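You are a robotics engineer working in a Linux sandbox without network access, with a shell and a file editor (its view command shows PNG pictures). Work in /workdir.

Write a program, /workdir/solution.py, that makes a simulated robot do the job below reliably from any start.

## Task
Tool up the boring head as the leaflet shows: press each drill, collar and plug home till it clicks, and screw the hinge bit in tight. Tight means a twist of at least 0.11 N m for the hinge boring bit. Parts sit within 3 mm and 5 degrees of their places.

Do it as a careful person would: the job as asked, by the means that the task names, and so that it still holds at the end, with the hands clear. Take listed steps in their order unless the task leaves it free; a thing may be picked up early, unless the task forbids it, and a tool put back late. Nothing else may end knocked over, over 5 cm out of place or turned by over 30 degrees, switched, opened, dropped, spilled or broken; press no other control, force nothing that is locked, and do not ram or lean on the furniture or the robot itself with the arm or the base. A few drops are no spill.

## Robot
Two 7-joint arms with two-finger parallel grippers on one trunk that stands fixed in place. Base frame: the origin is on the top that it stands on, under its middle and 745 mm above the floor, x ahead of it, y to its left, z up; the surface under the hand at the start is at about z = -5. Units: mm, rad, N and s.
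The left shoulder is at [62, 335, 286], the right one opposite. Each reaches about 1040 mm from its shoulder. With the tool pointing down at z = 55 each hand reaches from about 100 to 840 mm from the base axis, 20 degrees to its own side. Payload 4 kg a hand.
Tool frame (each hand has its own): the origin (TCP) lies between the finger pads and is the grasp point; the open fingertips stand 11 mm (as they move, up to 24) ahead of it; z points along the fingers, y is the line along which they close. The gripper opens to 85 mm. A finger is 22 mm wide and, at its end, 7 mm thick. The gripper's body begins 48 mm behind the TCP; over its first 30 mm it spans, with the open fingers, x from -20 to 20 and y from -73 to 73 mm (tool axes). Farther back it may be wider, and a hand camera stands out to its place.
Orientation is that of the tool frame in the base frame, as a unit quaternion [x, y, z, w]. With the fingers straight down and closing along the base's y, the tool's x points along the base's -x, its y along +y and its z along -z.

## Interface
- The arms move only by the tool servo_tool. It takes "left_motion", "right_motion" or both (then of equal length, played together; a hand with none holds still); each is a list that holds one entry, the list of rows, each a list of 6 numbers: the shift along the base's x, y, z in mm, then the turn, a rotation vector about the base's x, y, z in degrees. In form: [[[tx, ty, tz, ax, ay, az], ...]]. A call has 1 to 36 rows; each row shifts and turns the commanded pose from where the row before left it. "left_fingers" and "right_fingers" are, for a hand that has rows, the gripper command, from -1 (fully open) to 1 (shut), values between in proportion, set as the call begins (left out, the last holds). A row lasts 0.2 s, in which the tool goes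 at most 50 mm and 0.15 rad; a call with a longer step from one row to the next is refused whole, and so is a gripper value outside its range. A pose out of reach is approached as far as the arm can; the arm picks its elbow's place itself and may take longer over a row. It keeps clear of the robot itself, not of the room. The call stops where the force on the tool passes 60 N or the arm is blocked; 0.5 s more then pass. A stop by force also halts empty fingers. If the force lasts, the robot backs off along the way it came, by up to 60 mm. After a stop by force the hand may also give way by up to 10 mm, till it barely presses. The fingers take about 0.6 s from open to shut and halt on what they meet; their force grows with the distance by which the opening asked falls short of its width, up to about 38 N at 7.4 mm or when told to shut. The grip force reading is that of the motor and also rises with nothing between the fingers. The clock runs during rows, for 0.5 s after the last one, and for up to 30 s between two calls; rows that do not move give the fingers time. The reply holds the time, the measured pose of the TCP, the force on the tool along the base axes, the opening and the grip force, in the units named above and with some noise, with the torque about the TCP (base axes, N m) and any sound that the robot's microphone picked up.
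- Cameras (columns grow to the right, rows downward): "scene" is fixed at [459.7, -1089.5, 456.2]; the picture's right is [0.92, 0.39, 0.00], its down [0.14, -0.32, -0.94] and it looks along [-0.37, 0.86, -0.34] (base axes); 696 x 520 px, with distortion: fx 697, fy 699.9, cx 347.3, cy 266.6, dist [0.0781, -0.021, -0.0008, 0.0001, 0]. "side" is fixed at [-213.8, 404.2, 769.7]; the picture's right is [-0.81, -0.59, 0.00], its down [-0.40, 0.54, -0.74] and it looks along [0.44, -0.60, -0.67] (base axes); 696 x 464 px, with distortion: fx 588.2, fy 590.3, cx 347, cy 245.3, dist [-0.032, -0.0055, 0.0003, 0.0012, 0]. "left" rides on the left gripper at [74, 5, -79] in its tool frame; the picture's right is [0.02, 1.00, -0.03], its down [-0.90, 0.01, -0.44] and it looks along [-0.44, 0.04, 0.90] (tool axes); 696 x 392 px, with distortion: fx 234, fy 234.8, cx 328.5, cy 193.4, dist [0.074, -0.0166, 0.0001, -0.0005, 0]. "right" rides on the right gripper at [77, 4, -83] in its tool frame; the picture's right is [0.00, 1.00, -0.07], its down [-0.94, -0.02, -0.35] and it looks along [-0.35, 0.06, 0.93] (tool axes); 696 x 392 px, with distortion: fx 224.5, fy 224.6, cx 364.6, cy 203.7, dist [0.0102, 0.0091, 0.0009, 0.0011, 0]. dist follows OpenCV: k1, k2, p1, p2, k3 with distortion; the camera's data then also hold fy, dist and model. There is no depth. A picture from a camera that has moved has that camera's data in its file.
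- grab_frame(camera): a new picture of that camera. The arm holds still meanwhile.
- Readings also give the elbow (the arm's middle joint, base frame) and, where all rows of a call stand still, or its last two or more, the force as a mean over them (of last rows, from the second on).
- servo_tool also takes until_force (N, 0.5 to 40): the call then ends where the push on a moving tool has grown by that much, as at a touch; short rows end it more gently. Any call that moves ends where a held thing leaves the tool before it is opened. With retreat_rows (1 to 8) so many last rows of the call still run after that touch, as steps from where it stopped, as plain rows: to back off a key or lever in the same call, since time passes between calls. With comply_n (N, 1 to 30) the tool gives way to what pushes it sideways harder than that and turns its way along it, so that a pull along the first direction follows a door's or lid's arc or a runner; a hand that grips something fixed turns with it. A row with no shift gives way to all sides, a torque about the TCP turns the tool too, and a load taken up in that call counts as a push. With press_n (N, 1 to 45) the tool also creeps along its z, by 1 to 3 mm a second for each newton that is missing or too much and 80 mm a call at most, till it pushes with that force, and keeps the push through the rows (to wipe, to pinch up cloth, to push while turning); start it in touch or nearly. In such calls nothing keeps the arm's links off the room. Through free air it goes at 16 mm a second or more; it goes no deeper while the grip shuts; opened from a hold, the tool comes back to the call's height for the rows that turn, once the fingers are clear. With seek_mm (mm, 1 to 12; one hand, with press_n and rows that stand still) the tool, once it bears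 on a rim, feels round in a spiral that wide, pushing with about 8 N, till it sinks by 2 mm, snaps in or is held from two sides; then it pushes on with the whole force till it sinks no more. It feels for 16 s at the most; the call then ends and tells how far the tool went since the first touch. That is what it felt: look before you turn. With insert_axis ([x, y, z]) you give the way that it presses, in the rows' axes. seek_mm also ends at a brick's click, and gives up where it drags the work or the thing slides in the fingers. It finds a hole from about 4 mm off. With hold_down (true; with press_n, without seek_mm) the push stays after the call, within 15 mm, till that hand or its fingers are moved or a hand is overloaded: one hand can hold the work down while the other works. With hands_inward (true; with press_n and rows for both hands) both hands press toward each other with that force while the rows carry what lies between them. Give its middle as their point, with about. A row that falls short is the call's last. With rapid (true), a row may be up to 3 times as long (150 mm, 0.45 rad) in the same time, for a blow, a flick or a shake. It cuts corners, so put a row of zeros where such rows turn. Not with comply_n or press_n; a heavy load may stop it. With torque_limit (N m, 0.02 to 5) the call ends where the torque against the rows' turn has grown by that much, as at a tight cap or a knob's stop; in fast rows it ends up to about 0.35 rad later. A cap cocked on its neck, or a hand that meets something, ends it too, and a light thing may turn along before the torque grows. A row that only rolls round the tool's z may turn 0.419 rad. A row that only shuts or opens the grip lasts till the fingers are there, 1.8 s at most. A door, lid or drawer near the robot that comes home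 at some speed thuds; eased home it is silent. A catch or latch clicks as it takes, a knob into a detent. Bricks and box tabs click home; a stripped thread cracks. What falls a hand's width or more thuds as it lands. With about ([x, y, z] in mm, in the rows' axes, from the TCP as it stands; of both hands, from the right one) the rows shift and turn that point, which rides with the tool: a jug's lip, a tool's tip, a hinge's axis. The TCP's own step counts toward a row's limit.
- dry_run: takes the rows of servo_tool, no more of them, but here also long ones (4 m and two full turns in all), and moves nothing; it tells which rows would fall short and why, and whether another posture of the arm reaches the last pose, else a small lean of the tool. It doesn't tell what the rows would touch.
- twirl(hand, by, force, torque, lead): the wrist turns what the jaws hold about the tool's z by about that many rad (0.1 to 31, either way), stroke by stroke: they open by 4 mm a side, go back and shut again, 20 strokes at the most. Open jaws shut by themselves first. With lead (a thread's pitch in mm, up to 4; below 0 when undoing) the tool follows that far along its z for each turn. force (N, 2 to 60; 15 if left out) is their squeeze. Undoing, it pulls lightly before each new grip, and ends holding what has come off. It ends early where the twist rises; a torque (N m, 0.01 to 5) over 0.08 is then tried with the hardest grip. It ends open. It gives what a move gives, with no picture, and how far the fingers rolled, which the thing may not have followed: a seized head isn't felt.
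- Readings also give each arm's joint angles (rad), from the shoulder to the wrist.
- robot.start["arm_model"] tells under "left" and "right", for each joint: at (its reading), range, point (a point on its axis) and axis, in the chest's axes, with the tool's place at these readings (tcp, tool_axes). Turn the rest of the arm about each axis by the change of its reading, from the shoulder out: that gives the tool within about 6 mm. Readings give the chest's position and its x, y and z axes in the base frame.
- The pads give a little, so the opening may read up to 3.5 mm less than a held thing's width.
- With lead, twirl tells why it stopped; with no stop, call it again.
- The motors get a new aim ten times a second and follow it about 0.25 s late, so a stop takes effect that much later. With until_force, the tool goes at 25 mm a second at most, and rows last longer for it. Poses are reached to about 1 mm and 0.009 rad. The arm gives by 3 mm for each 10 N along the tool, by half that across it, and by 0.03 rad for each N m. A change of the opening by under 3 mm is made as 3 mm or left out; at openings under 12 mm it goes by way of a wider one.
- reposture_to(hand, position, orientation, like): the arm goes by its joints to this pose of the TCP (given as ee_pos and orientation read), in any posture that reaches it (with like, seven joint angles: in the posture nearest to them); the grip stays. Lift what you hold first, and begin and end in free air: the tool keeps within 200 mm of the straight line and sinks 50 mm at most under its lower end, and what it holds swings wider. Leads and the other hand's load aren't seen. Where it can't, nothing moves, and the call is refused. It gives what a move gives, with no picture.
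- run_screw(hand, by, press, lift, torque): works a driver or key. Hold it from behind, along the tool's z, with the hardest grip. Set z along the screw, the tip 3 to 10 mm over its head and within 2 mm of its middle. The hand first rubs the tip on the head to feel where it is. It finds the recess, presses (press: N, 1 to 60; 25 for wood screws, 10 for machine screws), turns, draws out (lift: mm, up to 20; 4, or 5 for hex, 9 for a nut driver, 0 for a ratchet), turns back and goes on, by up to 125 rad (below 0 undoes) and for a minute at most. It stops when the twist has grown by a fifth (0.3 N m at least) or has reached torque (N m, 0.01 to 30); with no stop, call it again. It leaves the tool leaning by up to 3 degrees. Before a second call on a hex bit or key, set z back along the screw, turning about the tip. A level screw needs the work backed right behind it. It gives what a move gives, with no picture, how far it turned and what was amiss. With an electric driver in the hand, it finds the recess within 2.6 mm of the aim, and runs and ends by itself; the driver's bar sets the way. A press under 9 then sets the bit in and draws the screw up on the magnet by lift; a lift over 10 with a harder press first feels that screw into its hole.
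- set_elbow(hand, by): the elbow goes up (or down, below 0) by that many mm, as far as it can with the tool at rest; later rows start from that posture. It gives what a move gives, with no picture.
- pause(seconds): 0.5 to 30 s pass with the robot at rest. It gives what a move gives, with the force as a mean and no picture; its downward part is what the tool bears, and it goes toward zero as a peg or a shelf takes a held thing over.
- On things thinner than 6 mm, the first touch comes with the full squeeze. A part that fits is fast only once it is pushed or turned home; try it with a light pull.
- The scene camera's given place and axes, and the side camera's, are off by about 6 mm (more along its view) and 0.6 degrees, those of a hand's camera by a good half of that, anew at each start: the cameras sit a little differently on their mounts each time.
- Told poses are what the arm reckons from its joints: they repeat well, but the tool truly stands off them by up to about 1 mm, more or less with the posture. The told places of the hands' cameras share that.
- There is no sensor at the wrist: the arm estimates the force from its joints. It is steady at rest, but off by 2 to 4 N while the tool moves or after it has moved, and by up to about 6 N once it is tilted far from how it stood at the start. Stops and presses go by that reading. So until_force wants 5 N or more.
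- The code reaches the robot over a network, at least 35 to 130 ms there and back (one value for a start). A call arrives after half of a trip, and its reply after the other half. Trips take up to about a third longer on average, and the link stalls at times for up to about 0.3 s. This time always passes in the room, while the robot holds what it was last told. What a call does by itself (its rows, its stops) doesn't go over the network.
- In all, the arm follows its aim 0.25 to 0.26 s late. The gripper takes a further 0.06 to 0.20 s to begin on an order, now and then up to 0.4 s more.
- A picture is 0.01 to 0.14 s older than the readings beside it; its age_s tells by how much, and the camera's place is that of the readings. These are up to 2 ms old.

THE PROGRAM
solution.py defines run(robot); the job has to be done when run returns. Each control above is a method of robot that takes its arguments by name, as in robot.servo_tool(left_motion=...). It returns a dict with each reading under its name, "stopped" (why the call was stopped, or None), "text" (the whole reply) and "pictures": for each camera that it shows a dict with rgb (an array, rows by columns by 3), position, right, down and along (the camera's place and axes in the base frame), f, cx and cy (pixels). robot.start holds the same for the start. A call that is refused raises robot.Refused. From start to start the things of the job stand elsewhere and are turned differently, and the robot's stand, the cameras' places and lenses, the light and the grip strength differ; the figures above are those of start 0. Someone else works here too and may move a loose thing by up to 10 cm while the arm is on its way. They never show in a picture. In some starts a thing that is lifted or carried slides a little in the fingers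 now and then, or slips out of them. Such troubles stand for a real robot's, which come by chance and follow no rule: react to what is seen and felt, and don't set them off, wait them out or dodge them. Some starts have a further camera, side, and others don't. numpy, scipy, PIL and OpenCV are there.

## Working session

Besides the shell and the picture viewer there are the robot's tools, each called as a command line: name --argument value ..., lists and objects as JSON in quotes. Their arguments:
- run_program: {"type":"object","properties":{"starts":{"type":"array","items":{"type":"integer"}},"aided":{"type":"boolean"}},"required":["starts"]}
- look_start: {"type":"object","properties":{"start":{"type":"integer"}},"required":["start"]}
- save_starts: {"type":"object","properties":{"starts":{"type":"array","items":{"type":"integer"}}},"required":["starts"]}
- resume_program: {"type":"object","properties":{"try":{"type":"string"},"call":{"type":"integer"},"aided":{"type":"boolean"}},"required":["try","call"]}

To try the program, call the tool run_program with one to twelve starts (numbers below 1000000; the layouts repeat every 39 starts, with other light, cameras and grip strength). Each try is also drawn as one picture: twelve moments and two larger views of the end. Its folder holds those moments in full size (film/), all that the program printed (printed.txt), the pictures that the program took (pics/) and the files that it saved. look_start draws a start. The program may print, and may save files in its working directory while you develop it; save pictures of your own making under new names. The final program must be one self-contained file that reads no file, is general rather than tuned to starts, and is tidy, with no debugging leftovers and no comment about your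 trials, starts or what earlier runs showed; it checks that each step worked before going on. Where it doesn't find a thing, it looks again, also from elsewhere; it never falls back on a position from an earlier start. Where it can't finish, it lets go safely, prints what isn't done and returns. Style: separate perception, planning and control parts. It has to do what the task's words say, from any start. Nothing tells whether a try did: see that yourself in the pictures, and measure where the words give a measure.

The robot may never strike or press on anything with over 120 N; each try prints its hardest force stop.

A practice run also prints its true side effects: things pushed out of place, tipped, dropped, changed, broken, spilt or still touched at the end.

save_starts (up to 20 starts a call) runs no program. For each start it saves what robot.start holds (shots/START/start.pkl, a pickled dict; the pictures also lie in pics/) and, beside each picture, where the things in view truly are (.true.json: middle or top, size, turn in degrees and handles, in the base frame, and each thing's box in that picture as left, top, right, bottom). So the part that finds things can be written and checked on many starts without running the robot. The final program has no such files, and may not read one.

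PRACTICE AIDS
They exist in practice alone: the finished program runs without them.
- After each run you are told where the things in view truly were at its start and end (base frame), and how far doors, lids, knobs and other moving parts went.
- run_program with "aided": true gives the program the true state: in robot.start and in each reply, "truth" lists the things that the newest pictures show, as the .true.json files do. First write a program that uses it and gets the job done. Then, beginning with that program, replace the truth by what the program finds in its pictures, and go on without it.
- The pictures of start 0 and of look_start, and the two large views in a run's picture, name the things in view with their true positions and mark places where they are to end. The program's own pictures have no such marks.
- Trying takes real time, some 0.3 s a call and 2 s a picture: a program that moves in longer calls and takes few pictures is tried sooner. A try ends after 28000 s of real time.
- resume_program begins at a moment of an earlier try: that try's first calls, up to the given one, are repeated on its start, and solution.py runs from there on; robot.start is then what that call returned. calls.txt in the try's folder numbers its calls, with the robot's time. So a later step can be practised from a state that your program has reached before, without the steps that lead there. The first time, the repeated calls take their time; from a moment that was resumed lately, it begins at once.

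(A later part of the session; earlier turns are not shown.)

run_program --starts '[17,12,16,0,21,30,18,33]' --aided true

```text
start 17: the program ran to its end; ended at 3364 s after 1626 calls; force stops 0; side effects: none; picture: runs/040_start17/film.png
truly, at the start (base frame, mm): thin black drill middle [480.0, -359.0, 41.0], turned -54.0 degrees; thin orange drill middle [53.0, 134.0, 41.0], turned -54.0 degrees; thin black drill middle [131.0, 128.0, 41.0], turned -54.0 degrees; thin orange drill middle [101.0, 169.0, 41.0], turned -54.0 degrees; thin black drill middle [492.0, -477.0, 41.0], turned -54.0 degrees; thick black drill middle [113.0, 51.0, 41.0], turned -54.0 degrees; thick orange drill middle [462.0, -435.0, 41.0], turned -54.0 degrees; countersink collar middle [503.0, -427.0, 29.0], turned 143.0 degrees; countersink collar middle [451.0, -400.0, 29.0], turned -137.0 degrees; blanking plug middle [173.0, 27.0, 6.0], turned -139.0 degrees; blanking plug middle [592.0, -414.0, 6.0], turned 128.0 degrees; hinge boring bit middle [33.0, 229.0, 9.0], turned -130.0 degrees; boring head leaflet middle [536.0, -48.0, 122.0], turned -35.0 degrees
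truly, at the end (base frame, mm): thin black drill middle [525.0, -154.0, 23.0], turned 15.0 degrees; thin orange drill middle [262.0, -114.0, 103.0], turned -39.0 degrees; thin black drill middle [244.0, -90.0, 103.0], turned -54.0 degrees; thin orange drill middle [297.0, -163.0, 103.0], turned 129.0 degrees; thin black drill middle [279.0, -139.0, 103.0], turned -24.0 degrees; thick black drill middle [210.0, -41.0, 103.0], turned -54.0 degrees; thick orange drill middle [332.0, -211.0, 103.0], turned -54.0 degrees; countersink collar middle [332.0, -211.0, 112.0], turned -77.0 degrees; countersink collar middle [210.0, -41.0, 112.0], turned -151.0 degrees; blanking plug middle [227.0, -66.0, 84.0], turned -40.0 degrees; blanking plug middle [349.0, -236.0, 84.0], turned -24.0 degrees; hinge boring bit middle [377.0, -275.0, 97.0], turned 20.0 degrees

start 12: the program crashed; ended at 4079 s after 1769 calls; force stops 0; side effects: head hinge bit is still touched; picture: runs/040_start12/film.png
truly, at the start (base frame, mm): thin black drill middle [284.0, 222.0, 36.0], turned -83.0 degrees; thin orange drill middle [364.0, -423.0, 36.0], turned -83.0 degrees; thin black drill middle [224.0, 215.0, 36.0], turned -83.0 degrees; thin orange drill middle [317.0, -534.0, 36.0], turned -83.0 degrees; thin black drill middle [237.0, 111.0, 36.0], turned -83.0 degrees; thick black drill middle [310.0, -482.0, 36.0], turned -83.0 degrees; thick orange drill middle [291.0, 170.0, 36.0], turned -83.0 degrees; countersink collar middle [330.0, -438.0, 25.0], turned -75.0 degrees; countersink collar middle [358.0, -497.0, 25.0], turned -71.0 degrees; blanking plug middle [177.0, 88.0, 1.0], turned -16.0 degrees; blanking plug middle [202.0, -162.0, 1.0],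 turned 67.0 degrees; hinge boring bit middle [299.0, 302.0, 4.0], turned -83.0 degrees; boring head leaflet middle [516.0, -154.0, 130.0], turned -85.0 degrees
truly, at the end (base frame, mm): thin black drill middle [293.0, -134.0, 100.0], turned -113.0 degrees; thin orange drill middle [289.0, -104.0, 100.0], turned -23.0 degrees; thin black drill middle [300.0, -194.0, 100.0], turned 98.0 degrees; thin orange drill middle [296.0, -164.0, 100.0], turned -98.0 degrees; thin black drill middle [285.0, -73.0, 100.0], turned -113.0 degrees; thick black drill middle [278.0, -13.0, 99.0], turned -83.0 degrees; thick orange drill middle [304.0, -225.0, 99.0], turned -173.0 degrees; countersink collar middle [278.0, -13.0, 109.0], turned -58.0 degrees; countersink collar middle [304.0, -225.0, 109.0], turned -61.0 degrees; blanking plug middle [308.0, -255.0, 80.0], turned 159.0 degrees; blanking plug middle [281.0, -43.0, 80.0], turned 82.0 degrees; hinge boring bit middle [314.0, -304.0, 96.0], turned -113.0 degrees; boring head leaflet middle [517.0, -154.0, 130.0], turned -85.0 degrees

start 16: the program ran to its end; ended at 3661 s after 1599 calls; force stops 0; side effects: none; picture: runs/040_start16/film.png
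truly, at the start (base frame, mm): thin black drill middle [105.0, 249.0, 39.0], turned -59.0 degrees; thin orange drill middle [54.0, 218.0, 39.0], turned -59.0 degrees; thin black drill middle [131.0, 205.0, 39.0], turned -59.0 degrees; thin orange drill middle [435.0, -311.0, 39.0], turned -59.0 degrees; thin black drill middle [106.0, 130.0, 39.0], turned -59.0 degrees; thick black drill middle [436.0, -430.0, 39.0], turned -59.0 degrees; thick orange drill middle [410.0, -385.0, 39.0], turned -59.0 degrees; countersink collar middle [406.0, -330.0, 27.0], turned -79.0 degrees; countersink collar middle [464.0, -383.0, 27.0], turned 125.0 degrees; blanking plug middle [194.0, 248.0, 4.0], turned -26.0 degrees; blanking plug middle [412.0, -96.0, 4.0], turned 13.0 degrees; hinge boring bit middle [272.0, 17.0, 7.0], turned 127.0 degrees; boring head leaflet middle [523.0, 24.0, 137.0], turned -57.0 degrees
truly, at the end (base frame, mm): thin black drill middle [255.0, -74.0, 100.0], turned -75.0 degrees; thin orange drill middle [240.0, -48.0, 100.0], turned -29.0 degrees; thin black drill middle [285.0, -125.0, 100.0], turned 167.0 degrees; thin orange drill middle [270.0, -99.0, 100.0], turned 157.0 degrees; thin black drill middle [225.0, -22.0, 100.0], turned -74.0 degrees; thick black drill middle [194.0, 29.0, 100.0], turned -30.0 degrees; thick orange drill middle [300.0, -151.0, 100.0], turned -44.0 degrees; countersink collar middle [194.0, 29.0, 110.0], turned -64.0 degrees; countersink collar middle [300.0, -151.0, 110.0], turned 100.0 degrees; blanking plug middle [210.0, 3.0, 81.0], turned 55.0 degrees; blanking plug middle [315.0, -176.0, 81.0], turned 63.0 degrees; hinge boring bit middle [340.0, -218.0, 94.0], turned -135.0 degrees

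start 0: the program ran to its end; ended at 3561 s after 1698 calls; force stops 0; side effects: none; picture: runs/040_start0/film.png
truly, at the start (base frame, mm): thin black drill middle [208.0, 168.0, 39.0], turned -93.0 degrees; thin orange drill middle [165.0, -584.0, 39.0], turned -93.0 degrees; thin black drill middle [231.0, -485.0, 39.0], turned -93.0 degrees; thin orange drill middle [266.0, 113.0, 39.0], turned -93.0 degrees; thin black drill middle [269.0, 164.0, 39.0], turned -93.0 degrees; thick black drill middle [202.0, 64.0, 39.0], turned -93.0 degrees; thick orange drill middle [168.0, -533.0, 39.0], turned -93.0 degrees; countersink collar middle [214.0, -534.0, 28.0], turned -101.0 degrees; countersink collar middle [195.0, -571.0, 28.0], turned -102.0 degrees; blanking plug middle [349.0, -3.0, 4.0], turned 99.0 degrees; blanking plug middle [124.0, -207.0, 4.0], turned -131.0 degrees; hinge boring bit middle [332.0, 129.0, 7.0], turned 106.0 degrees; boring head leaflet middle [490.0, -139.0, 132.0], turned -97.0 degrees
truly, at the end (base frame, mm): thin black drill middle [216.0, -127.0, 102.0], turned -93.0 degrees; thin orange drill middle [211.0, -217.0, 102.0], turned 11.0 degrees; thin black drill middle [209.0, -247.0, 102.0], turned -3.0 degrees; thin orange drill middle [215.0, -157.0, 102.0], turned -70.0 degrees; thin black drill middle [213.0, -187.0, 102.0], turned -18.0 degrees; thick black drill middle [220.0, -67.0, 102.0], turned -93.0 degrees; thick orange drill middle [208.0, -277.0, 102.0], turned -3.0 degrees; countersink collar middle [220.0, -67.0, 111.0], turned -131.0 degrees; countersink collar middle [208.0, -277.0, 111.0], turned -73.0 degrees; blanking plug middle [206.0, -308.0, 83.0], turned 141.0 degrees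; blanking plug middle [218.0, -97.0, 83.0], turned 90.0 degrees; hinge boring bit middle [203.0, -356.0, 96.0], turned -44.0 degrees

start 21: the program crashed; ended at 4162 s after 1841 calls; force stops 0; side effects: none; picture: runs/040_start21/film.png
truly, at the start (base frame, mm): thin black drill middle [9.0, 167.0, 37.0], turned -59.0 degrees; thin orange drill middle [393.0, -484.0, 37.0], turned -59.0 degrees; thin black drill middle [61.0, 198.0, 37.0], turned -59.0 degrees; thin orange drill middle [392.0, -362.0, 37.0], turned -59.0 degrees; thin black drill middle [62.0, 76.0, 37.0], turned -59.0 degrees; thick black drill middle [88.0, 152.0, 37.0], turned -59.0 degrees; thick orange drill middle [366.0, -438.0, 37.0], turned -59.0 degrees; countersink collar middle [428.0, -453.0, 25.0], turned 16.0 degrees; countersink collar middle [400.0, -411.0, 25.0], turned -139.0 degrees; blanking plug middle [108.0, -142.0, 0.0], turned 28.0 degrees; blanking plug middle [228.0, -320.0, 1.0], turned -9.0 degrees; hinge boring bit middle [-19.0, 205.0, 14.0], turned 143.0 degrees; boring head leaflet middle [457.0, -61.0, 130.0], turned -64.0 degrees
truly, at the end (base frame, mm): thin black drill middle [242.0, -178.0, 100.0], turned 16.0 degrees; thin orange drill middle [227.0, -152.0, 100.0], turned -1.0 degrees; thin black drill middle [211.0, -126.0, 100.0], turned 75.0 degrees; thin orange drill middle [195.0, -99.0, 100.0], turned 0.0 degrees; thin black drill middle [180.0, -73.0, 100.0], turned -59.0 degrees; thick black drill middle [149.0, -20.0, 100.0], turned -89.0 degrees; thick orange drill middle [258.0, -205.0, 100.0], turned -120.0 degrees; countersink collar middle [258.0, -205.0, 110.0], turned -22.0 degrees; countersink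 collar middle [149.0, -20.0, 110.0], turned -127.0 degrees; blanking plug middle [164.0, -46.0, 81.0], turned 150.0 degrees; blanking plug middle [273.0, -231.0, 81.0], turned -172.0 degrees; hinge boring bit middle [342.0, -63.0, 3.0], turned -19.0 degrees; boring head leaflet middle [466.0, -58.0, 130.0], turned -64.0 degrees

start 30: the program ran to its end; ended at 2678 s after 1300 calls; force stops 0; side effects: none; picture: runs/040_start30/film.png
truly, at the start (base frame, mm): thin black drill middle [301.0, -525.0, 43.0], turned -78.0 degrees; thin orange drill middle [226.0, 123.0, 43.0], turned -78.0 degrees; thin black drill middle [176.0, 58.0, 43.0], turned -78.0 degrees; thin orange drill middle [154.0, 162.0, 43.0], turned -78.0 degrees; thin black drill middle [350.0, -461.0, 43.0], turned -78.0 degrees; thick black drill middle [214.0, 175.0, 43.0], turned -78.0 degrees; thick orange drill middle [312.0, -577.0, 43.0], turned -78.0 degrees; countersink collar middle [343.0, -501.0, 31.0], turned -156.0 degrees; countersink collar middle [333.0, -547.0, 31.0], turned -79.0 degrees; blanking plug middle [96.0, 149.0, 7.0], turned -13.0 degrees; blanking plug middle [206.0, -549.0, 7.0], turned 112.0 degrees; hinge boring bit middle [244.0, 16.0, 11.0], turned -125.0 degrees; boring head leaflet middle [461.0, -94.0, 141.0], turned -83.0 degrees
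truly, at the end (base frame, mm): thin black drill middle [254.0, -180.0, 107.0], turned -108.0 degrees; thin orange drill middle [247.0, -149.0, 107.0], turned -48.0 degrees; thin black drill middle [241.0, -119.0, 107.0], turned -63.0 degrees; thin orange drill middle [260.0, -210.0, 107.0], turned -3.0 degrees; thin black drill middle [266.0, -240.0, 107.0], turned 162.0 degrees; thick black drill middle [228.0, -59.0, 107.0], turned -123.0 degrees; thick orange drill middle [273.0, -270.0, 107.0], turned -33.0 degrees; countersink collar middle [228.0, -59.0, 116.0], turned -156.0 degrees; countersink collar middle [273.0, -270.0, 116.0], turned -79.0 degrees; blanking plug middle [234.0, -89.0, 87.0], turned -77.0 degrees; blanking plug middle [279.0, -300.0, 87.0], turned 132.0 degrees; hinge boring bit middle [290.0, -349.0, 101.0], turned -139.0 degrees

start 18: the program crashed; ended at 4249 s after 1908 calls; force stops 0; side effects: head hinge bit is still touched; picture: runs/040_start18/film.png
truly, at the start (base frame, mm): thin black drill middle [263.0, 115.0, 41.0], turned -94.0 degrees; thin orange drill middle [208.0, -638.0, 41.0], turned -94.0 degrees; thin black drill middle [320.0, 58.0, 41.0], turned -94.0 degrees; thin orange drill middle [255.0, 10.0, 41.0], turned -94.0 degrees; thin black drill middle [324.0, 111.0, 41.0], turned -94.0 degrees; thick black drill middle [277.0, -538.0, 41.0], turned -94.0 degrees; thick orange drill middle [212.0, -586.0, 41.0], turned -94.0 degrees; countersink collar middle [255.0, -584.0, 30.0], turned -106.0 degrees; countersink collar middle [264.0, -643.0, 30.0], turned -97.0 degrees; blanking plug middle [155.0, -92.0, 5.0], turned 9.0 degrees; blanking plug middle [144.0, -492.0,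 5.0], turned 76.0 degrees; hinge boring bit middle [203.0, -72.0, 10.0], turned 147.0 degrees; boring head leaflet middle [508.0, -232.0, 131.0], turned -84.0 degrees
truly, at the end (base frame, mm): thin black drill middle [267.0, -179.0, 105.0], turned -124.0 degrees; thin orange drill middle [260.0, -271.0, 105.0], turned -117.0 degrees; thin black drill middle [258.0, -302.0, 105.0], turned -52.0 degrees; thin orange drill middle [265.0, -210.0, 105.0], turned -109.0 degrees; thin black drill middle [263.0, -241.0, 105.0], turned 71.0 degrees; thick black drill middle [271.0, -118.0, 105.0], turned -109.0 degrees; thick orange drill middle [256.0, -332.0, 105.0], turned -49.0 degrees; countersink collar middle [256.0, -332.0, 114.0], turned -25.0 degrees; countersink collar middle [271.0, -118.0, 114.0], turned -88.0 degrees; blanking plug middle [269.0, -149.0, 85.0], turned 108.0 degrees; blanking plug middle [254.0, -363.0, 85.0], turned 72.0 degrees; hinge boring bit middle [151.0, -136.0, 21.0], turned 131.0 degrees; boring head leaflet middle [513.0, -231.0, 131.0], turned -84.0 degrees

start 33: the program ran to its end; ended at 4322 s after 1886 calls; force stops 0; side effects: none; picture: runs/040_start33/film.png
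truly, at the start (base frame, mm): thin black drill middle [286.0, -550.0, 40.0], turned -85.0 degrees; thin orange drill middle [282.0, 207.0, 40.0], turned -85.0 degrees; thin black drill middle [338.0, -440.0, 40.0], turned -85.0 degrees; thin orange drill middle [286.0, 155.0, 40.0], turned -85.0 degrees; thin black drill middle [230.0, 98.0, 40.0], turned -85.0 degrees; thick black drill middle [282.0, -498.0, 40.0], turned -85.0 degrees; thick orange drill middle [221.0, 202.0, 40.0], turned -85.0 degrees; countersink collar middle [290.0, -450.0, 29.0], turned 34.0 degrees; countersink collar middle [329.0, -537.0, 29.0], turned -23.0 degrees; blanking plug middle [259.0, 58.0, 5.0], turned 155.0 degrees; blanking plug middle [260.0, -630.0, 5.0], turned -165.0 degrees; hinge boring bit middle [386.0, 24.0, 8.0], turned 63.0 degrees; boring head leaflet middle [562.0, -183.0, 127.0], turned -83.0 degrees
truly, at the end (base frame, mm): thin black drill middle [277.0, -149.0, 103.0], turned -40.0 degrees; thin orange drill middle [280.0, -179.0, 103.0], turned -126.0 degrees; thin black drill middle [282.0, -209.0, 103.0], turned 51.0 degrees; thin orange drill middle [274.0, -118.0, 103.0], turned -70.0 degrees; thin black drill middle [272.0, -88.0, 103.0], turned -115.0 degrees; thick black drill middle [267.0, -27.0, 103.0], turned -85.0 degrees; thick orange drill middle [285.0, -240.0, 103.0], turned -100.0 degrees; countersink collar middle [267.0, -27.0, 113.0], turned -3.0 degrees; countersink collar middle [285.0, -240.0, 113.0], turned 162.0 degrees; blanking plug middle [269.0, -58.0, 84.0], turned 139.0 degrees; blanking plug middle [287.0, -270.0, 84.0], turned 5.0 degrees; hinge boring bit middle [292.0, -319.0, 98.0], turned -121.0 degrees
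```

```bash
cd /workdir && ls && ls dev && ls -d */ | head -50 && cat dev/build.sh && cat dev/d.sh dev/s.sh dev/l.sh && wc -l src/*
```

```text
__pycache__
dev
pics
runs
shots
solution.py
src
start0
view
again.py
base0.py
build.sh
cam.py
cases.py
col.py
d.sh
drops.py
ed.py
fake0.py
foot.py
inh.py
keep
l.sh
leaf0.py
leaf1.py
lib.py
lib_short.py
mkposes.py
paths.py
plancases.py
plugs.py
poses022.pkl
rel.py
s.sh
slid.py
slid2.py
summ.py
summ2.py
summ3.py
surv.py
t.py
t2.py
tail.py
trace.py
two.sh
wedge.py
wedge025.pkl
wedge2.py
world.py
x_collect.py
x_drop.py
x_pop.py
x_probe.py
x_rel.py
x_room.py
x_seat.py
x_sub.py
x_wedge.py
__pycache__/
dev/
pics/
runs/
shots/
src/
start0/
view/
cd /workdir
if [ "$1" = final ]; then cat src/*.py | grep -v -E '^\s*(if part: )?dbg\(' > solution.py; else cat src/*.py dev/tail.py $@ > solution.py; fi
python3 -m py_compile solution.py
for d in runs/$1_start*; do echo "== ${d#*start} ok $(grep -c 'STEP OK' $d/log.txt)"; awk '$1+0>0{n=$1} /^!!/&&!/on purpose/{print n, $0}' $d/log.txt | sed 's/!! //; s/STEP FAILED/FAILED/; s/no way was found.*/NOROUTE/; s/thin //g; s/thick //g; s/the //g; s/is not where it was/moved/; s/stopped (.* hand): //' | cut -c1-${2:-70} | uniq -c -f1 | sed 's/^ *1 //; s/^ *//' | head -${3:-16} | tr '\n' ';'; echo; done
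for d in runs/$1_start*; do echo "== ${d#*start}: $(grep -c . $d/log.txt) refused $(grep -c REFUSED $d/log.txt) seeks $(grep -c 'seek_mm' $d/log.txt) thuds $(grep -c thud $d/log.txt) strokes $(grep '# stroke' $d/log.txt | tail -1 | cut -c10-) $(grep '# touch' $d/log.txt| cut -c3-12|tr '\n' ' ')"; grep '^!!' $d/log.txt | cut -c4-${2:-90} | uniq -c | head -${3:-8} | sed 's/^ *//'; done
# usage: l.sh RUN from to  (call numbers)
awk -v a=$2 -v b=$3 '$1+0>0{n=$1} n>=a&&n<=b' runs/$1/log.txt | sed -E "s/ [0-9]+s\/[0-9]+//; s/servo //; s/motion=//; s/,0,0,0,([0-9]+)\]/|\1]/; s/, /,/g; s/'dq': [0-9.]+,'q': \[[^]]*\]//; s/the force on the tool changed[^']*/touch/; s/\{\}//; s/ T -?[0-9.]+//; s/'//g" | cut -c1-${4:-170}
   157 src/a_common.py
   330 src/b_percept.py
   440 src/c_parts.py
   101 src/d_kin.py
   183 src/e_plan.py
   439 src/f_moves.py
   213 src/g_control.py
   349 src/h_job.py
   324 src/i_fit.py
  2536 total
```

```bash
cd /workdir && sh dev/build.sh final && wc -l solution.py && grep -n "dbg\|truth\|open(" solution.py | head; sh dev/d.sh 040 60 20; for s in 12 21 18; do echo "--- $s"; tail -n 3 runs/040_start$s/log.txt | cut -c1-160; tail -n 12 runs/040_start$s/printed.txt | cut -c1-160; done
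```

```text
2520 solution.py
== 0 ok 12
3 215 no hand can get at black drill;282 right arm stopped on its way: held thing left tool; comm;374 black drill slipped in fingers;580 NOROUTE;981 plug could not be gripped;1028 plug slipped in fingers;2 1274 NOROUTE;1342 left arm stopped on its way: held thing left tool; comm;1392 hinge bit moved;
== 12 ok 11
3 380 no hand can get at black drill;2 471 NOROUTE;563 orange drill moved;6 634 NOROUTE;1441 plug moved;
== 16 ok 12
3 236 no hand can get at black drill;3 406 NOROUTE;875 plug moved;1277 collar moved;
== 17 ok 11
3 222 no hand can get at black drill;285 right arm stopped on its way: held thing left tool; comm;643 FAILED black drill black drill was not found;2 1207 collar moved;1427 NOROUTE;1427 no hand can get at hinge bit;
== 18 ok 11
124 black drill slipped in fingers;137 black drill moved;2 340 NOROUTE;601 right arm stopped on its way: held thing left tool; comm;720 NOROUTE;809 left arm stopped on its way: held thing left tool; comma;1176 plug could not be gripped;2 1266 right arm stopped on its way: held thing left tool; com;2 1782 NOROUTE;1870 left arm stopped on its way: held thing left tool; comm;
== 21 ok 11
187 right arm stopped on its way: held thing left tool; comm;4 374 NOROUTE;2 1337 collar moved;1514 collar could not be gripped;
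== 30 ok 12
3 215 no hand can get at black drill;527 orange drill moved;633 black drill moved;716 NOROUTE;905 plug moved;
== 33 ok 12
3 197 no hand can get at black drill;334 NOROUTE;584 black drill moved;656 NOROUTE;2 698 black drill moved;1788 hinge bit moved;
--- 12
  File "<frozen runpy>", line 88 in _run_code
  File "<frozen runpy>", line 203 in _run_module_as_main
--- 21
Thread 0x00007fa0ced44780 (most recent call first):
  <invalid frame>
--- 18
  File "<frozen runpy>", line 88 in _run_code
  File "<frozen runpy>", line 203 in _run_module_as_main
```

```bash
cd /workdir && for s in 12 21 18; do echo "--- $s"; grep -n -m3 -i "timeout\|Traceback\|Error" runs/040_start$s/log.txt | cut -c1-160; done; grep -n faulthandler dev/tail.py
```

```text
--- 12
2148:Timeout (1:15:00)!
--- 21
2253:Timeout (1:15:00)!
--- 18
2356:Timeout (1:15:00)!
45:    import traceback, faulthandler
46:    faulthandler.dump_traceback_later(4500, exit=True, file=_log)
50:    faulthandler.cancel_dump_traceback_later()
```

run_program --starts '[480113,57291]'

```text
start 480113: the program ran to its end; ended at 942 s after 532 calls; force stops 0; side effects: none; picture: runs/041_start480113/film.png
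truly, at the start (base frame, mm): thin black drill middle [304.0, -578.0, 40.0], turned -81.0 degrees; thin orange drill middle [186.0, 168.0, 40.0], turned -81.0 degrees; thin black drill middle [255.0, 125.0, 40.0], turned -81.0 degrees; thin orange drill middle [348.0, -465.0, 40.0], turned -81.0 degrees; thin black drill middle [203.0, 64.0, 40.0], turned -81.0 degrees; thick black drill middle [295.0, -526.0, 40.0], turned -81.0 degrees; thick orange drill middle [247.0, 177.0, 40.0], turned -81.0 degrees; countersink collar middle [281.0, -494.0, 28.0], turned -152.0 degrees; countersink collar middle [366.0, -509.0, 28.0], turned -97.0 degrees; blanking plug middle [306.0, 243.0, 4.0], turned -4.0 degrees; blanking plug middle [415.0, -500.0, 4.0], turned 104.0 degrees; hinge boring bit middle [100.0, 188.0, 7.0], turned 130.0 degrees; boring head leaflet middle [552.0, -260.0, 136.0], turned -82.0 degrees
truly, at the end (base frame, mm): thin black drill middle [276.0, -239.0, 103.0], turned -66.0 degrees; thin orange drill middle [262.0, -148.0, 103.0], turned -66.0 degrees; thin black drill middle [267.0, -179.0, 103.0], turned -81.0 degrees; thin orange drill middle [271.0, -209.0, 103.0], turned -66.0 degrees; thin black drill middle [257.0, -118.0, 103.0], turned -96.0 degrees; thick black drill middle [248.0, -58.0, 103.0], turned -96.0 degrees; thick orange drill middle [281.0, -269.0, 103.0], turned -81.0 degrees; countersink collar middle [248.0, -58.0, 113.0], turned -136.0 degrees; countersink collar middle [281.0, -269.0, 113.0], turned -98.0 degrees; blanking plug middle [252.0, -88.0, 84.0], turned 114.0 degrees; blanking plug middle [286.0, -300.0, 84.0], turned -66.0 degrees; hinge boring bit middle [293.0, -349.0, 97.0], turned -29.0 degrees

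start 57291: the program ran to its end; ended at 1301 s after 712 calls; force stops 0; side effects: none; picture: runs/041_start57291/film.png
truly, at the start (base frame, mm): thin black drill middle [208.0, 168.0, 39.0], turned -93.0 degrees; thin orange drill middle [165.0, -584.0, 39.0], turned -93.0 degrees; thin black drill middle [231.0, -485.0, 39.0], turned -93.0 degrees; thin orange drill middle [266.0, 113.0, 39.0], turned -93.0 degrees; thin black drill middle [269.0, 164.0, 39.0], turned -93.0 degrees; thick black drill middle [202.0, 64.0, 39.0], turned -93.0 degrees; thick orange drill middle [168.0, -533.0, 39.0], turned -93.0 degrees; countersink collar middle [214.0, -534.0, 28.0], turned -101.0 degrees; countersink collar middle [195.0, -571.0, 28.0], turned -102.0 degrees; blanking plug middle [349.0, -3.0, 4.0], turned 99.0 degrees; blanking plug middle [124.0, -207.0, 4.0], turned -131.0 degrees; hinge boring bit middle [332.0, 129.0, 7.0], turned 106.0 degrees; boring head leaflet middle [490.0, -139.0, 132.0], turned -97.0 degrees
truly, at the end (base frame, mm): thin black drill middle [216.0, -127.0, 102.0], turned -93.0 degrees; thin orange drill middle [211.0, -217.0, 102.0], turned 117.0 degrees; thin black drill middle [213.0, -187.0, 102.0], turned -18.0 degrees; thin orange drill middle [215.0, -157.0, 102.0], turned -78.0 degrees; thin black drill middle [209.0, -247.0, 102.0], turned -94.0 degrees; thick black drill middle [220.0, -67.0, 102.0], turned -93.0 degrees; thick orange drill middle [208.0, -277.0, 102.0], turned -63.0 degrees; countersink collar middle [220.0, -67.0, 111.0], turned 27.0 degrees; countersink collar middle [208.0, -277.0, 111.0], turned -42.0 degrees; blanking plug middle [218.0, -97.0, 83.0], turned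 72.0 degrees; blanking plug middle [206.0, -308.0, 83.0], turned -93.0 degrees; hinge boring bit middle [203.0, -356.0, 96.0], turned -58.0 degrees
the left arm stopped on its way: stopped (left hand): the held thing left the tool; the commanded pose is now the measured one
the right arm stopped on its way: stopped (right hand): the held thing left the tool; the commanded pose is now the measured one
```

```bash
cd /workdir && grep -n "WEDGING\|SHOVE\|^!!\|# found" runs/040_start17/log.txt | cut -c1-170 | head -60
```

```text
97:# found thin orange drill 0.4 [ 52.23 134.88  41.18] [0. 0. 1.]
99:# found thick black drill 0.41 [112.44  51.43  41.18] [0. 0. 1.]
101:# found thin orange drill 0.37 [100.84 169.58  41.18] [0. 0. 1.]
103:# found thin black drill 0.42 [130.93 127.82  41.18] [0. 0. 1.]
105:# found thick orange drill 0.37 [ 461.78 -435.51   41.18] [0. 0. 1.]
107:# found thin black drill 0.46 [ 491.79 -477.75   41.18] [0. 0. 1.]
109:# found thin black drill 0.45 [ 480.39 -358.91   41.18] [0. 0. 1.]
111:# found plug 0.63 [ 591.52 -414.26    5.77] [ 0.66 -0.73 -0.2 ]
113:# found plug 0.51 [172.62  26.73   5.25] [0.76 0.65 0.  ]
115:# found collar 0.66 [ 503.24 -427.65   29.52] [0. 0. 1.]
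117:# found collar 0.68 [ 451.15 -400.55   29.52] [0. 0. 1.]
119:# found hinge bit 0.37 [ 32.68 228.43   8.46] [0.61 0.73 0.31]
235:!! dropped on purpose
278:# found thin black drill 0.4 [ 416.19 -113.96    3.38] [ 0.87 -0.5   0.  ]
280:# WEDGING
281:!! no hand can get at the thin black drill
292:# found thin black drill 0.71 [ 491.23 -477.38   41.18] [0. 0. 1.]
294:# WEDGING
295:!! no hand can get at the thin black drill
306:# found thin black drill 0.7 [ 491.43 -477.48   41.18] [0. 0. 1.]
308:# WEDGING
309:!! no hand can get at the thin black drill
320:# found thin black drill 0.69 [ 491.14 -477.77   41.18] [0. 0. 1.]
367:!! the right arm stopped on its way: stopped (right hand): the held thing left the tool; the commanded pose is now the measured one
392:# found thin orange drill 0.37 [305.76  86.41   3.38] [0.87 0.5  0.  ]
496:!! dropped on purpose
769:!! STEP FAILED thin black drill the thin black drill was not found
908:!! dropped on purpose
930:# found plug 0.52 [ 413.8  -165.17    5.25] [-0.99 -0.14  0.  ]
932:# WEDGING
933:# SHOVE left  -7 [-34.64 -20.     0.  ] [ 0.  0. -1.] -> [ 380.86 -178.93    5.25   -0.78    0.62    0.  ]
969:# found plug 0.46 [ 379.65 -175.87    5.25] [-0.72  0.7   0.  ]
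971:# WEDGING
972:# SHOVE left  -7 [-21.65  12.5    0.  ] [-0.1  0.  -1. ] -> [ 359.97 -161.88    5.25   -0.47    0.88    0.  ]
1006:# found plug 0.53 [ 368.53 -155.02    5.25] [-0.16  0.99  0.  ]
1008:# WEDGING
1009:# SHOVE left  10 [  7.76 -28.98   0.  ] [ 0.  0. -1.] -> [ 375.08 -184.1     5.25   -0.01    1.      0.  ]
1041:# found plug 0.43 [ 379.16 -182.53    5.25] [-0.17  0.99  0.  ]
1188:!! dropped on purpose
1224:# found collar 0.58 [ 397.64 -134.46    5.25] [ 0.68 -0.74  0.  ]
1226:# WEDGING
1227:# SHOVE left  8 [22.5  38.97  0.  ] [-0.05 -0.09 -1.  ] -> [420.14 -95.49   5.25   0.68  -0.74   0.  ]
1281:# found collar 0.35 [417.24 -99.5    5.25] [0.68 0.74 0.  ]
1290:# WEDGING
1291:# SHOVE left  4 [ 0. 15.  0.] [ 0.  0. -1.] -> [418.82 -88.11   5.25   1.    -0.01   0.  ]
1342:# found collar 0.45 [416.15 -84.22   4.2 ] [ 0.53  0.58 -0.62]
1351:# WEDGING
1352:# SHOVE left  8 [-10.61  10.61   0.  ] [ 0.07 -0.07 -1.  ] -> [405.55 -73.61   4.2    0.53   0.58  -0.62]
1405:# found collar 0.46 [407.09 -77.67   3.1 ] [ 0.45  0.5  -0.74]
1447:!! the collar is not where it was
1483:!! the collar is not where it was
1508:# found collar 0.55 [ 486.51 -417.59   29.98] [-0.99 -0.11  0.  ]
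1593:!! dropped on purpose
1619:# found hinge bit 0.49 [ 453.83 -170.2     8.46] [-0.23 -0.92  0.31]
1621:# WEDGING
1622:# SHOVE left  23 [-62.79 -16.82   0.  ] [ 0.  0. -1.] -> [ 391.04 -187.02    8.46   -0.23   -0.92    0.31]
1657:# found hinge bit 0.43 [ 411.9  -164.53    8.46] [-0.8   0.51  0.31]
1659:# WEDGING
1660:# SHOVE left  23 [-33.81  -9.06   0.  ] [ 0.  0. -1.] -> [ 378.09 -173.59    8.46   -0.8     0.51    0.31]
1691:# found hinge bit 0.37 [ 385.46 -173.81    8.46] [-0.75  0.59  0.31]
```

```bash
cd /workdir && cat src/h_job.py
```

```text
# ======================================================================================
# The job
# ======================================================================================

# The leaflet's steps: each part with its socket, counted from the end away from the hinge spindle.
STEPS = (("thick black drill", 0), ("thin black drill", 2), ("thin orange drill", 3), ("thin black drill", 4),
         ("thin orange drill", 5), ("thin black drill", 6), ("thick orange drill", 7),
         ("plug", 1), ("plug", 8), ("collar", 0), ("collar", 7), ("hinge bit", 9))


class Bench:
    """What is known of the workplace, and the arms' ways of moving and looking about in it."""

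    def __init__(self, rig):
        self.rig = rig
        self.head = self.leaflet = None
        self.shapes = {}
        self.trays, self.holes, self.loose, self.fitted, self.views = [], [], [], [], []
        self.unsure, self.empty_grips = [], []

    def furniture(self):
        """The large solids that have been found."""
        solids = robot_solids() + [tray.solid for tray in self.trays]
        if self.head:
            solids += self.head.solids() + room_solids(self.head)
        return solids + (self.leaflet.solids() if self.leaflet else [])

    def unexplored(self):
        """The room that things not yet found might fill."""
        if not self.head:
            return [Solid.box(BASE, [-900, -1500, -100], [1500, 1200, 295])]
        solids = [solid for part in self.unsure for solid in part.solids()]
        solids += [] if self.leaflet else [Solid.box(self.head.frame, [-450, 110, -100], [450, 600, 215])]
        return solids + ([] if self.holes else [Solid.box(self.head.frame, [-450, -90, -100], [450, 90, 10])])

    @contextmanager
    def keeping_clear_of(self, part):
        """Bars the room of a part that may or may not be there."""
        self.unsure.append(part)
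        try:
            yield
        finally:
            self.unsure.remove(part)

    def loose_named(self, name):
        return [part for part in self.loose if part.name == name]

    def part_solids(self, without=None):
        return [solid for part in self.loose + self.fitted if part is not without for solid in part.solids()]

    def space(self, arm, without=None, ahead=False):
        """An arm's space as it is now or, planning ahead, with the other arm parked."""
        other = self.rig.other(arm)
        solids = self.furniture() + arm_solids(other.model, self.parked(other) if ahead else other.joints)
        groups = arm.hold.spheres() if arm.hold else hand_spheres(round(arm.opening))
        return Space(arm.model, solids, self.unexplored() + self.part_solids(without), groups, arm.refused)

    def move_joints(self, arm, q, pose=None):
        """Brings an arm to a posture, by another way if the robot refuses one."""
        for tries_left in (4, 3, 2, 1, 0):
            try:
                return arm.travel(self.space(arm).path(arm.joints, q), pose)
            except Refusal:
                if not tries_left:
                    raise

    def go(self, arm, pose, q=None):
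        self.park(self.rig.other(arm))
        if q is None:
            q, _ = self.space(arm).posture_for([pose], arm.joints)
        if q is None:
            raise Setback(f"the {arm.hand} arm cannot reach {pose.p.round()}")
        self.move_joints(arm, q, pose)

    def parked(self, arm):
        """The posture of an arm that is folded upright, with its hand away from the other arm."""
        bearing = -1.4
        if arm.hand == "left":
            for bearing in self.head.yaw + np.arange(np.pi / 2 + 0.2, np.pi, 0.05):
                if self.head.frame.local(arm.model.shoulder + 270 * heading(bearing))[0] < -620:
                    break
        q = arm.model.signs * [bearing, -0.1, 0, 1.75, 0, 1.5, 0]
        q[6] = np.clip(arm.joints[6], -2.0, 2.0)
        return q

    def park(self, arm):
        if norm(arm.joints - self.parked(arm)) > 0.3:
            self.move_joints(arm, self.parked(arm))

    def look_from(self, arm, pose, q=None):
        self.go(arm, pose, q)
        arm.rest()
        self.views.append(arm.look())
        return self.views[-1]

    def rise(self):
        for arm in self.rig.arms.values():
            for height, inward in ((335, 10), (370, 50)):
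                p = arm.aim.p + inward * unit((arm.model.shoulder - arm.aim.p) * [1, 1, 0])
                arm.glide(Pose(np.append(p[:2], max(p[2], height)), arm.aim.R))

    def locate_head(self):
        arm = self.rig.arms["left"]
        for x, y, yaw in ((290, -170, 0.2), (230, -210, -0.05), (230, -130, 0.55), (330, -230, 0.0), (330, -130, 0.5),
                          (190, -180, 0.2), (270, -270, -0.25), (400, -180, 0.25), (290, -40, 0.8)):
            with tolerated():
                head = find_head(self.look_from(arm, Pose(np.array([x, y, 335.0]), pointing_down(yaw))), -5.0)
                if head and head.faces_robot:
                    self.head = head
                    return
        raise Setback("the boring head was not found")

    def locate_leaflet(self):
        """If it is not found, the room where it might stand stays barred."""
        frame = self.head.frame
        for places, distance in (((-90, 70), 380), ((-180, 0, 180), 420)):
            for along in places:
                self.look_at(frame.world([along, 230, 20]), distance, frame.R @ [0, -0.6, 0.8])
            self.leaflet = find_leaflet(self.views[-3:], self.head) or self.leaflet
            if self.leaflet:
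                return

    def is_at_leaflet(self, part):
        return bool(self.leaflet) and Obstacles(self.leaflet.solids()).distances(part.edge_points()).min() < 10

    def locate_tray(self, side):
        for looks in ([], [(325 * side, v, 240) for v in (-70, 70)], [(u * side, 0, 280) for u in (250, 400)]):
            self.look_over(looks)
            tray = find_tray(self.views, self.head, side)
            if tray:
                return tray
        raise Setback("a tray was not found")

    def calibrate_cameras(self):
        for _ in range(3):
            for side, arm in zip((-1, 1), self.rig.arms.values()):
                self.varied_looks(arm, 7)
                self.look_over([(150 * side, 90, 300), (150 * side, -90, 300), (325 * side, 0, 220), (400 * side, 0, 330)])
            head, error = calibrate(self.views, self.head)
            dbg('head', head.vector(), error)
            if error < 0.6:
                self.head = head
                return balance_colours(self.views, head)
        raise Setback("the sockets of the head could not be measured")

    def varied_looks(self, arm, count):
        """Looks at the head from as different sides as the arm can manage."""
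        self.park(self.rig.other(arm))
        space = self.space(arm)
        rng = np.random.default_rng(len(self.views))
        poses = [sighting_pose(self.head.frame.world([rng.uniform(-110, 110), 0, 0]),
                               pointing_down(rng.uniform(-np.pi, np.pi), rng.uniform(-0.6, 0.3), rng.uniform(-0.45, 0.45)),
                               rng.uniform(165, 230)) for _ in range(250)]
        poses = [p for p, room in zip(poses, space.hand_room(poses)) if room > 25]
        options = [(p, q) for p in poses for q, _ in [space.posture_for([p], arm.joints)]
                   if q is not None and space.effort(q[None], q)[0] < 0.2 and space.arm_room(q[None])[0] > 20]
        if not options:
            return
        traits = np.array([[*p.R[:, 0], *2 * p.R[:, 2], *p.p / 150] for p, _ in options])
        chosen = [int(np.argmin([norm(q - arm.joints) for _, q in options]))]
        while len(chosen) < count:
            chosen.append(int(norm(traits[:, None] - traits[chosen]).min(axis=1).argmax()))
        chosen = set(chosen)
        while chosen:
            nearest = min(chosen, key=lambda i: norm(options[i][1] - arm.joints))
            chosen.remove(nearest)
            with tolerated():
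                self.look_from(arm, *options[nearest])

    def look_at(self, target, distance, side=UP, arms=None):
        """Takes a picture of a place, from about this distance and as nearly from `side` as can be.
        None if no arm can."""
        sides = [unit(side)] + [unit(heading(a) * np.tan(lean) + UP) for lean in (0.25, 0.55, 0.85)
                                for a in np.arange(8) * np.pi / 4 + lean]
        sides = [s for s in sides if all(solid.entry(target + distance * s, -s) > distance - 25 for solid in self.furniture())]
        options = []
        for arm in arms or self.rig.arms.values():
            space = self.space(arm, ahead=True)
            poses, costs = [], []
            for s in sides or [UP]:
                for yaw in np.arange(10) * np.pi / 5:
                    axes = swing(pointing_down(yaw) @ SIGHT, -s) @ pointing_down(yaw)
                    for factor in (1.0, 1.25):
                        poses.append(sighting_pose(target, axes, distance * factor))
                        stale = any(norm(view.pose.p - poses[-1].world(CAMERA)) < 0.25 * distance for view in self.views[-3:])
                        costs.append(4 * angle_between(s, side) + 6 * (factor - 1) + angle_between(axes[:, 2], -UP) + 4 * stale)
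            options += [(cost, arm, space, pose) for cost, pose, room in zip(costs, poses, space.hand_room(poses)) if room > 18]
        plans = []
        for cost, arm, space, pose in sorted(options, key=lambda o: o[0]):
            if len(plans) > 3 and cost + 0.5 > min(p[0] for p in plans):
                break
            q, effort = space.posture_for([pose], arm.joints)
            if q is not None:
                plans.append((cost + effort, arm, pose, q))
        for _, arm, pose, q in sorted(plans, key=lambda p: p[0])[:4]:
            with tolerated():
                return self.look_from(arm, pose, q)
        return None

    def look_over(self, spots):
        """Pictures of places given in the head's frame, each with its distance."""
        for u, v, distance in spots:
            self.look_at(self.head.frame.world([u, v, -80]), distance)

    def survey(self):
        """Finds the head, the leaflet, the trays and the parts, and calibrates the hand cameras."""
        self.rise()
        self.locate_head()
        self.locate_leaflet()
        self.calibrate_cameras()
        self.shapes = {name: Shape(sections, self.head.scale) for name, sections in SECTIONS.items()}
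        self.trays = [self.locate_tray(side) for side in (-1, 1)]
        doubtful = self.recognise(self.views, self.head.frame.p, 640, 0.33)
        self.holes = [place for tray in self.trays for place in tray.places if self.has_hole(place)]
        for part in doubtful[:4]:
            if self.is_new(part):
                self.examine(part, 0.27)
        dbg('holes', len(self.holes), 'missing', self.missing())
        for name in self.missing():
            if name in self.missing():
                self.search(name, None)

    def has_hole(self, place):
        if any(norm(part.p - place) < 3 and part.shape.foot < 0 for part in self.loose):
            return True
        views = sorted(self.views, key=lambda view: norm(view.pose.p - place))[:5]
        found = [find_hole(view, place, 5.4 * self.head.scale, 2.5) for view in views if view.sees(place[None])[0]]
        return sum(hole is not None for hole in found) > 1 and not self.taken(place)

    def missing(self):
        names = [name for name, _ in STEPS]
        for part in self.loose + self.fitted:
            if part.name in names:
                names.remove(part.name)
        return names

    def taken(self, place):
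        return bool(self.part_solids()) and Obstacles(self.part_solids()).distances(place[None] + 8 * UP).min() < 5

    def part_at(self, views, place, fit, least):
        """The missing part that the views show at a place, or None."""
        names, solids = self.missing(), self.furniture() + self.part_solids()
        if fit is find_in_hole and names:
            names = [name for name, shape in self.shapes.items() if shape.foot < 0]
        patches = patches_at(views, place + 15 * UP, 62, solids, 6) if names else []
        fits = [fit(patches, name, self.shapes[name], place, solids) for name in sorted(set(names)) if patches]
        fits = [part for part in fits if part.score > least and colours_agree(patches, part)
                and sum(norm(part.centre - spot) < 8 for spot in self.empty_grips) < 2]
        part = max(fits, key=lambda part: part.score, default=None)
        if part: dbg('candidate', part.name, round(part.score, 2), part.centre, part.axis)
        return part if part and part.name in self.missing() else None

    def is_new(self, part):
        return bool(part) and part.name in self.missing() and not self.taken(part.centre - 8 * UP)

    def note(self, part):
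        if self.is_new(part):
            dbg('found', part.name, round(part.score, 2), part.centre, part.axis)
            self.loose.append(part)

    def recognise(self, views, middle, reach, sure):
        """Notes the parts that the views show within some reach of a place, in holes or lying about.
        Those lying about with a score under `sure` are given back instead, the likeliest first."""
        for place in np.vstack([tray.places for tray in self.trays] + [self.head.sockets]):
            if norm((place - middle)[:2]) < reach and not self.taken(place):
                self.note(self.part_at(views, place, find_in_hole, 0.27))
        u, v, _ = self.head.frame.local(middle)
        area = grid(np.arange(-635, 635, 2.5), np.arange(-325, 455, 2.5))
        area = area[np.abs(area[:, 0, 1] - np.clip(v, -300, 400)) < reach][:, np.abs(area[0, :, 0] - np.clip(u, -600, 600)) < reach]
        doubtful = []
        for spot in odd_spots(views, self.head.frame.world(area), self.furniture(), self.part_solids())[:16]:
            part = self.part_at(views, spot, find_resting, 0.16)
            if part and part.score < sure:
                doubtful.append(part)
            else:
                self.note(part)
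        doubtful.sort(key=lambda part: -part.score)
        return [part for i, part in enumerate(doubtful) if all(norm(part.centre - p.centre) > 15 for p in doubtful[:i])]

    def examine(self, part, least):
        """Looks closely, from three sides, at what may be a part, and notes it if it is one."""
        across, since = unit(np.cross(part.axis + 0.01 * self.head.frame.R[:, 0], UP)), len(self.views)
        with self.keeping_clear_of(part):
            for side in (across, np.cross(across, UP), -across):
                self.look_at(part.centre, 170, UP + 0.5 * side)
        if len(self.views) > since + 1:
            place = surface_below(part.centre[None], self.furniture())[0][0]
            place[2] = min(place[2], part.centre[2])
            self.note(self.part_at(self.views[since:], place, find_resting, least))

    def search_rounds(self, last_seen):
        """Series of looks, each with the middle and the reach of the area that it covers, and
        the score that a find must have: close by first, then all over the bench."""
        frame = self.head.frame
        wide = [([(frame.world([u, v, -80]), distance) for u in us for v in vs], frame.p, 640, least) for us, vs, distance, least in
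                (((-420, -140, 140, 420), (-120, 110), 300, 0.27), ((520, 280, 0, -280, -520), (-200, 0, 200), 230, 0.24))]
        if last_seen is None:
            return wide
        middle = np.append(last_seen[:2], self.head.bench_z)
        near = [([(middle + aside * heading(a), distance, UP + 0.45 * heading(a)) for a in self.head.yaw + np.radians(angles)],
                 middle, 200 + aside, least) for angles, aside, distance, least in
                (((60, 180, 300), 0, 270, 0.3), ((0, 120, 240), 60, 230, 0.26), ((45, 135, 225, 315), 60, 180, 0.2))]
        return [near[0], near[1], wide[0], near[2], wide[1]]

    def search(self, name, last_seen):
        """Looks for a part that is not where it was, until one more of this name is known."""
        since, known = len(self.views), len(self.loose_named(name))
        for looks, middle, reach, least in self.search_rounds(last_seen):
            for look in looks:
                self.look_at(*look)
            views = self.views[since:]
            self.loose = [part for part in self.loose if norm((part.p - middle)[:2]) > reach
                          or not is_gone(views, part, self.furniture() + self.part_solids(part))]
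            for part in self.recognise(views, middle, reach, np.inf)[:3]:
                if self.is_new(part) and (len(self.loose_named(name)) <= known or part.score > 0.33):
                    self.examine(part, least)
            dbg('missing', self.missing())
            if len(self.loose_named(name)) > known:
                break
        if any(self.is_at_leaflet(part) for part in self.loose_named(name)):
            self.locate_leaflet()
            dbg('leaflet', self.leaflet.frame.p)

    def confirm(self, part, views):
        """Whether a part is seen in its seat, in these views or else in further ones."""
        solids = self.furniture() + self.part_solids()
        for way in (0.6, -0.6, 0.1):
            if is_in_place(views, part, solids):
                return True
            with self.keeping_clear_of(part):
                view = self.look_at(part.centre, 190, UP + way * self.head.frame.R[:, 1])
            views = views + [view] if view else views
        return is_in_place(views, part, solids)

    def planner(self, part, shunned=()):
        spaces = {hand: (self.space(arm, without=part, ahead=True), arm.joints) for hand, arm in self.rig.arms.items()}
        return Planner(spaces, self.head.frame.R[:, 0], shunned)

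    def stations(self, part):
        return way_stations(part, self.head, self.trays, self.holes, self.furniture(), self.part_solids(part))

    def route(self, part, seat, shunned=()):
        holes, flats, beds = self.stations(part)
        return self.planner(part, shunned).route(part, seat, flats if part.name in STEADY else holes, beds)

    def find_again(self, views, part):
        return find_again(views, part, self.furniture() + self.part_solids(part))
```

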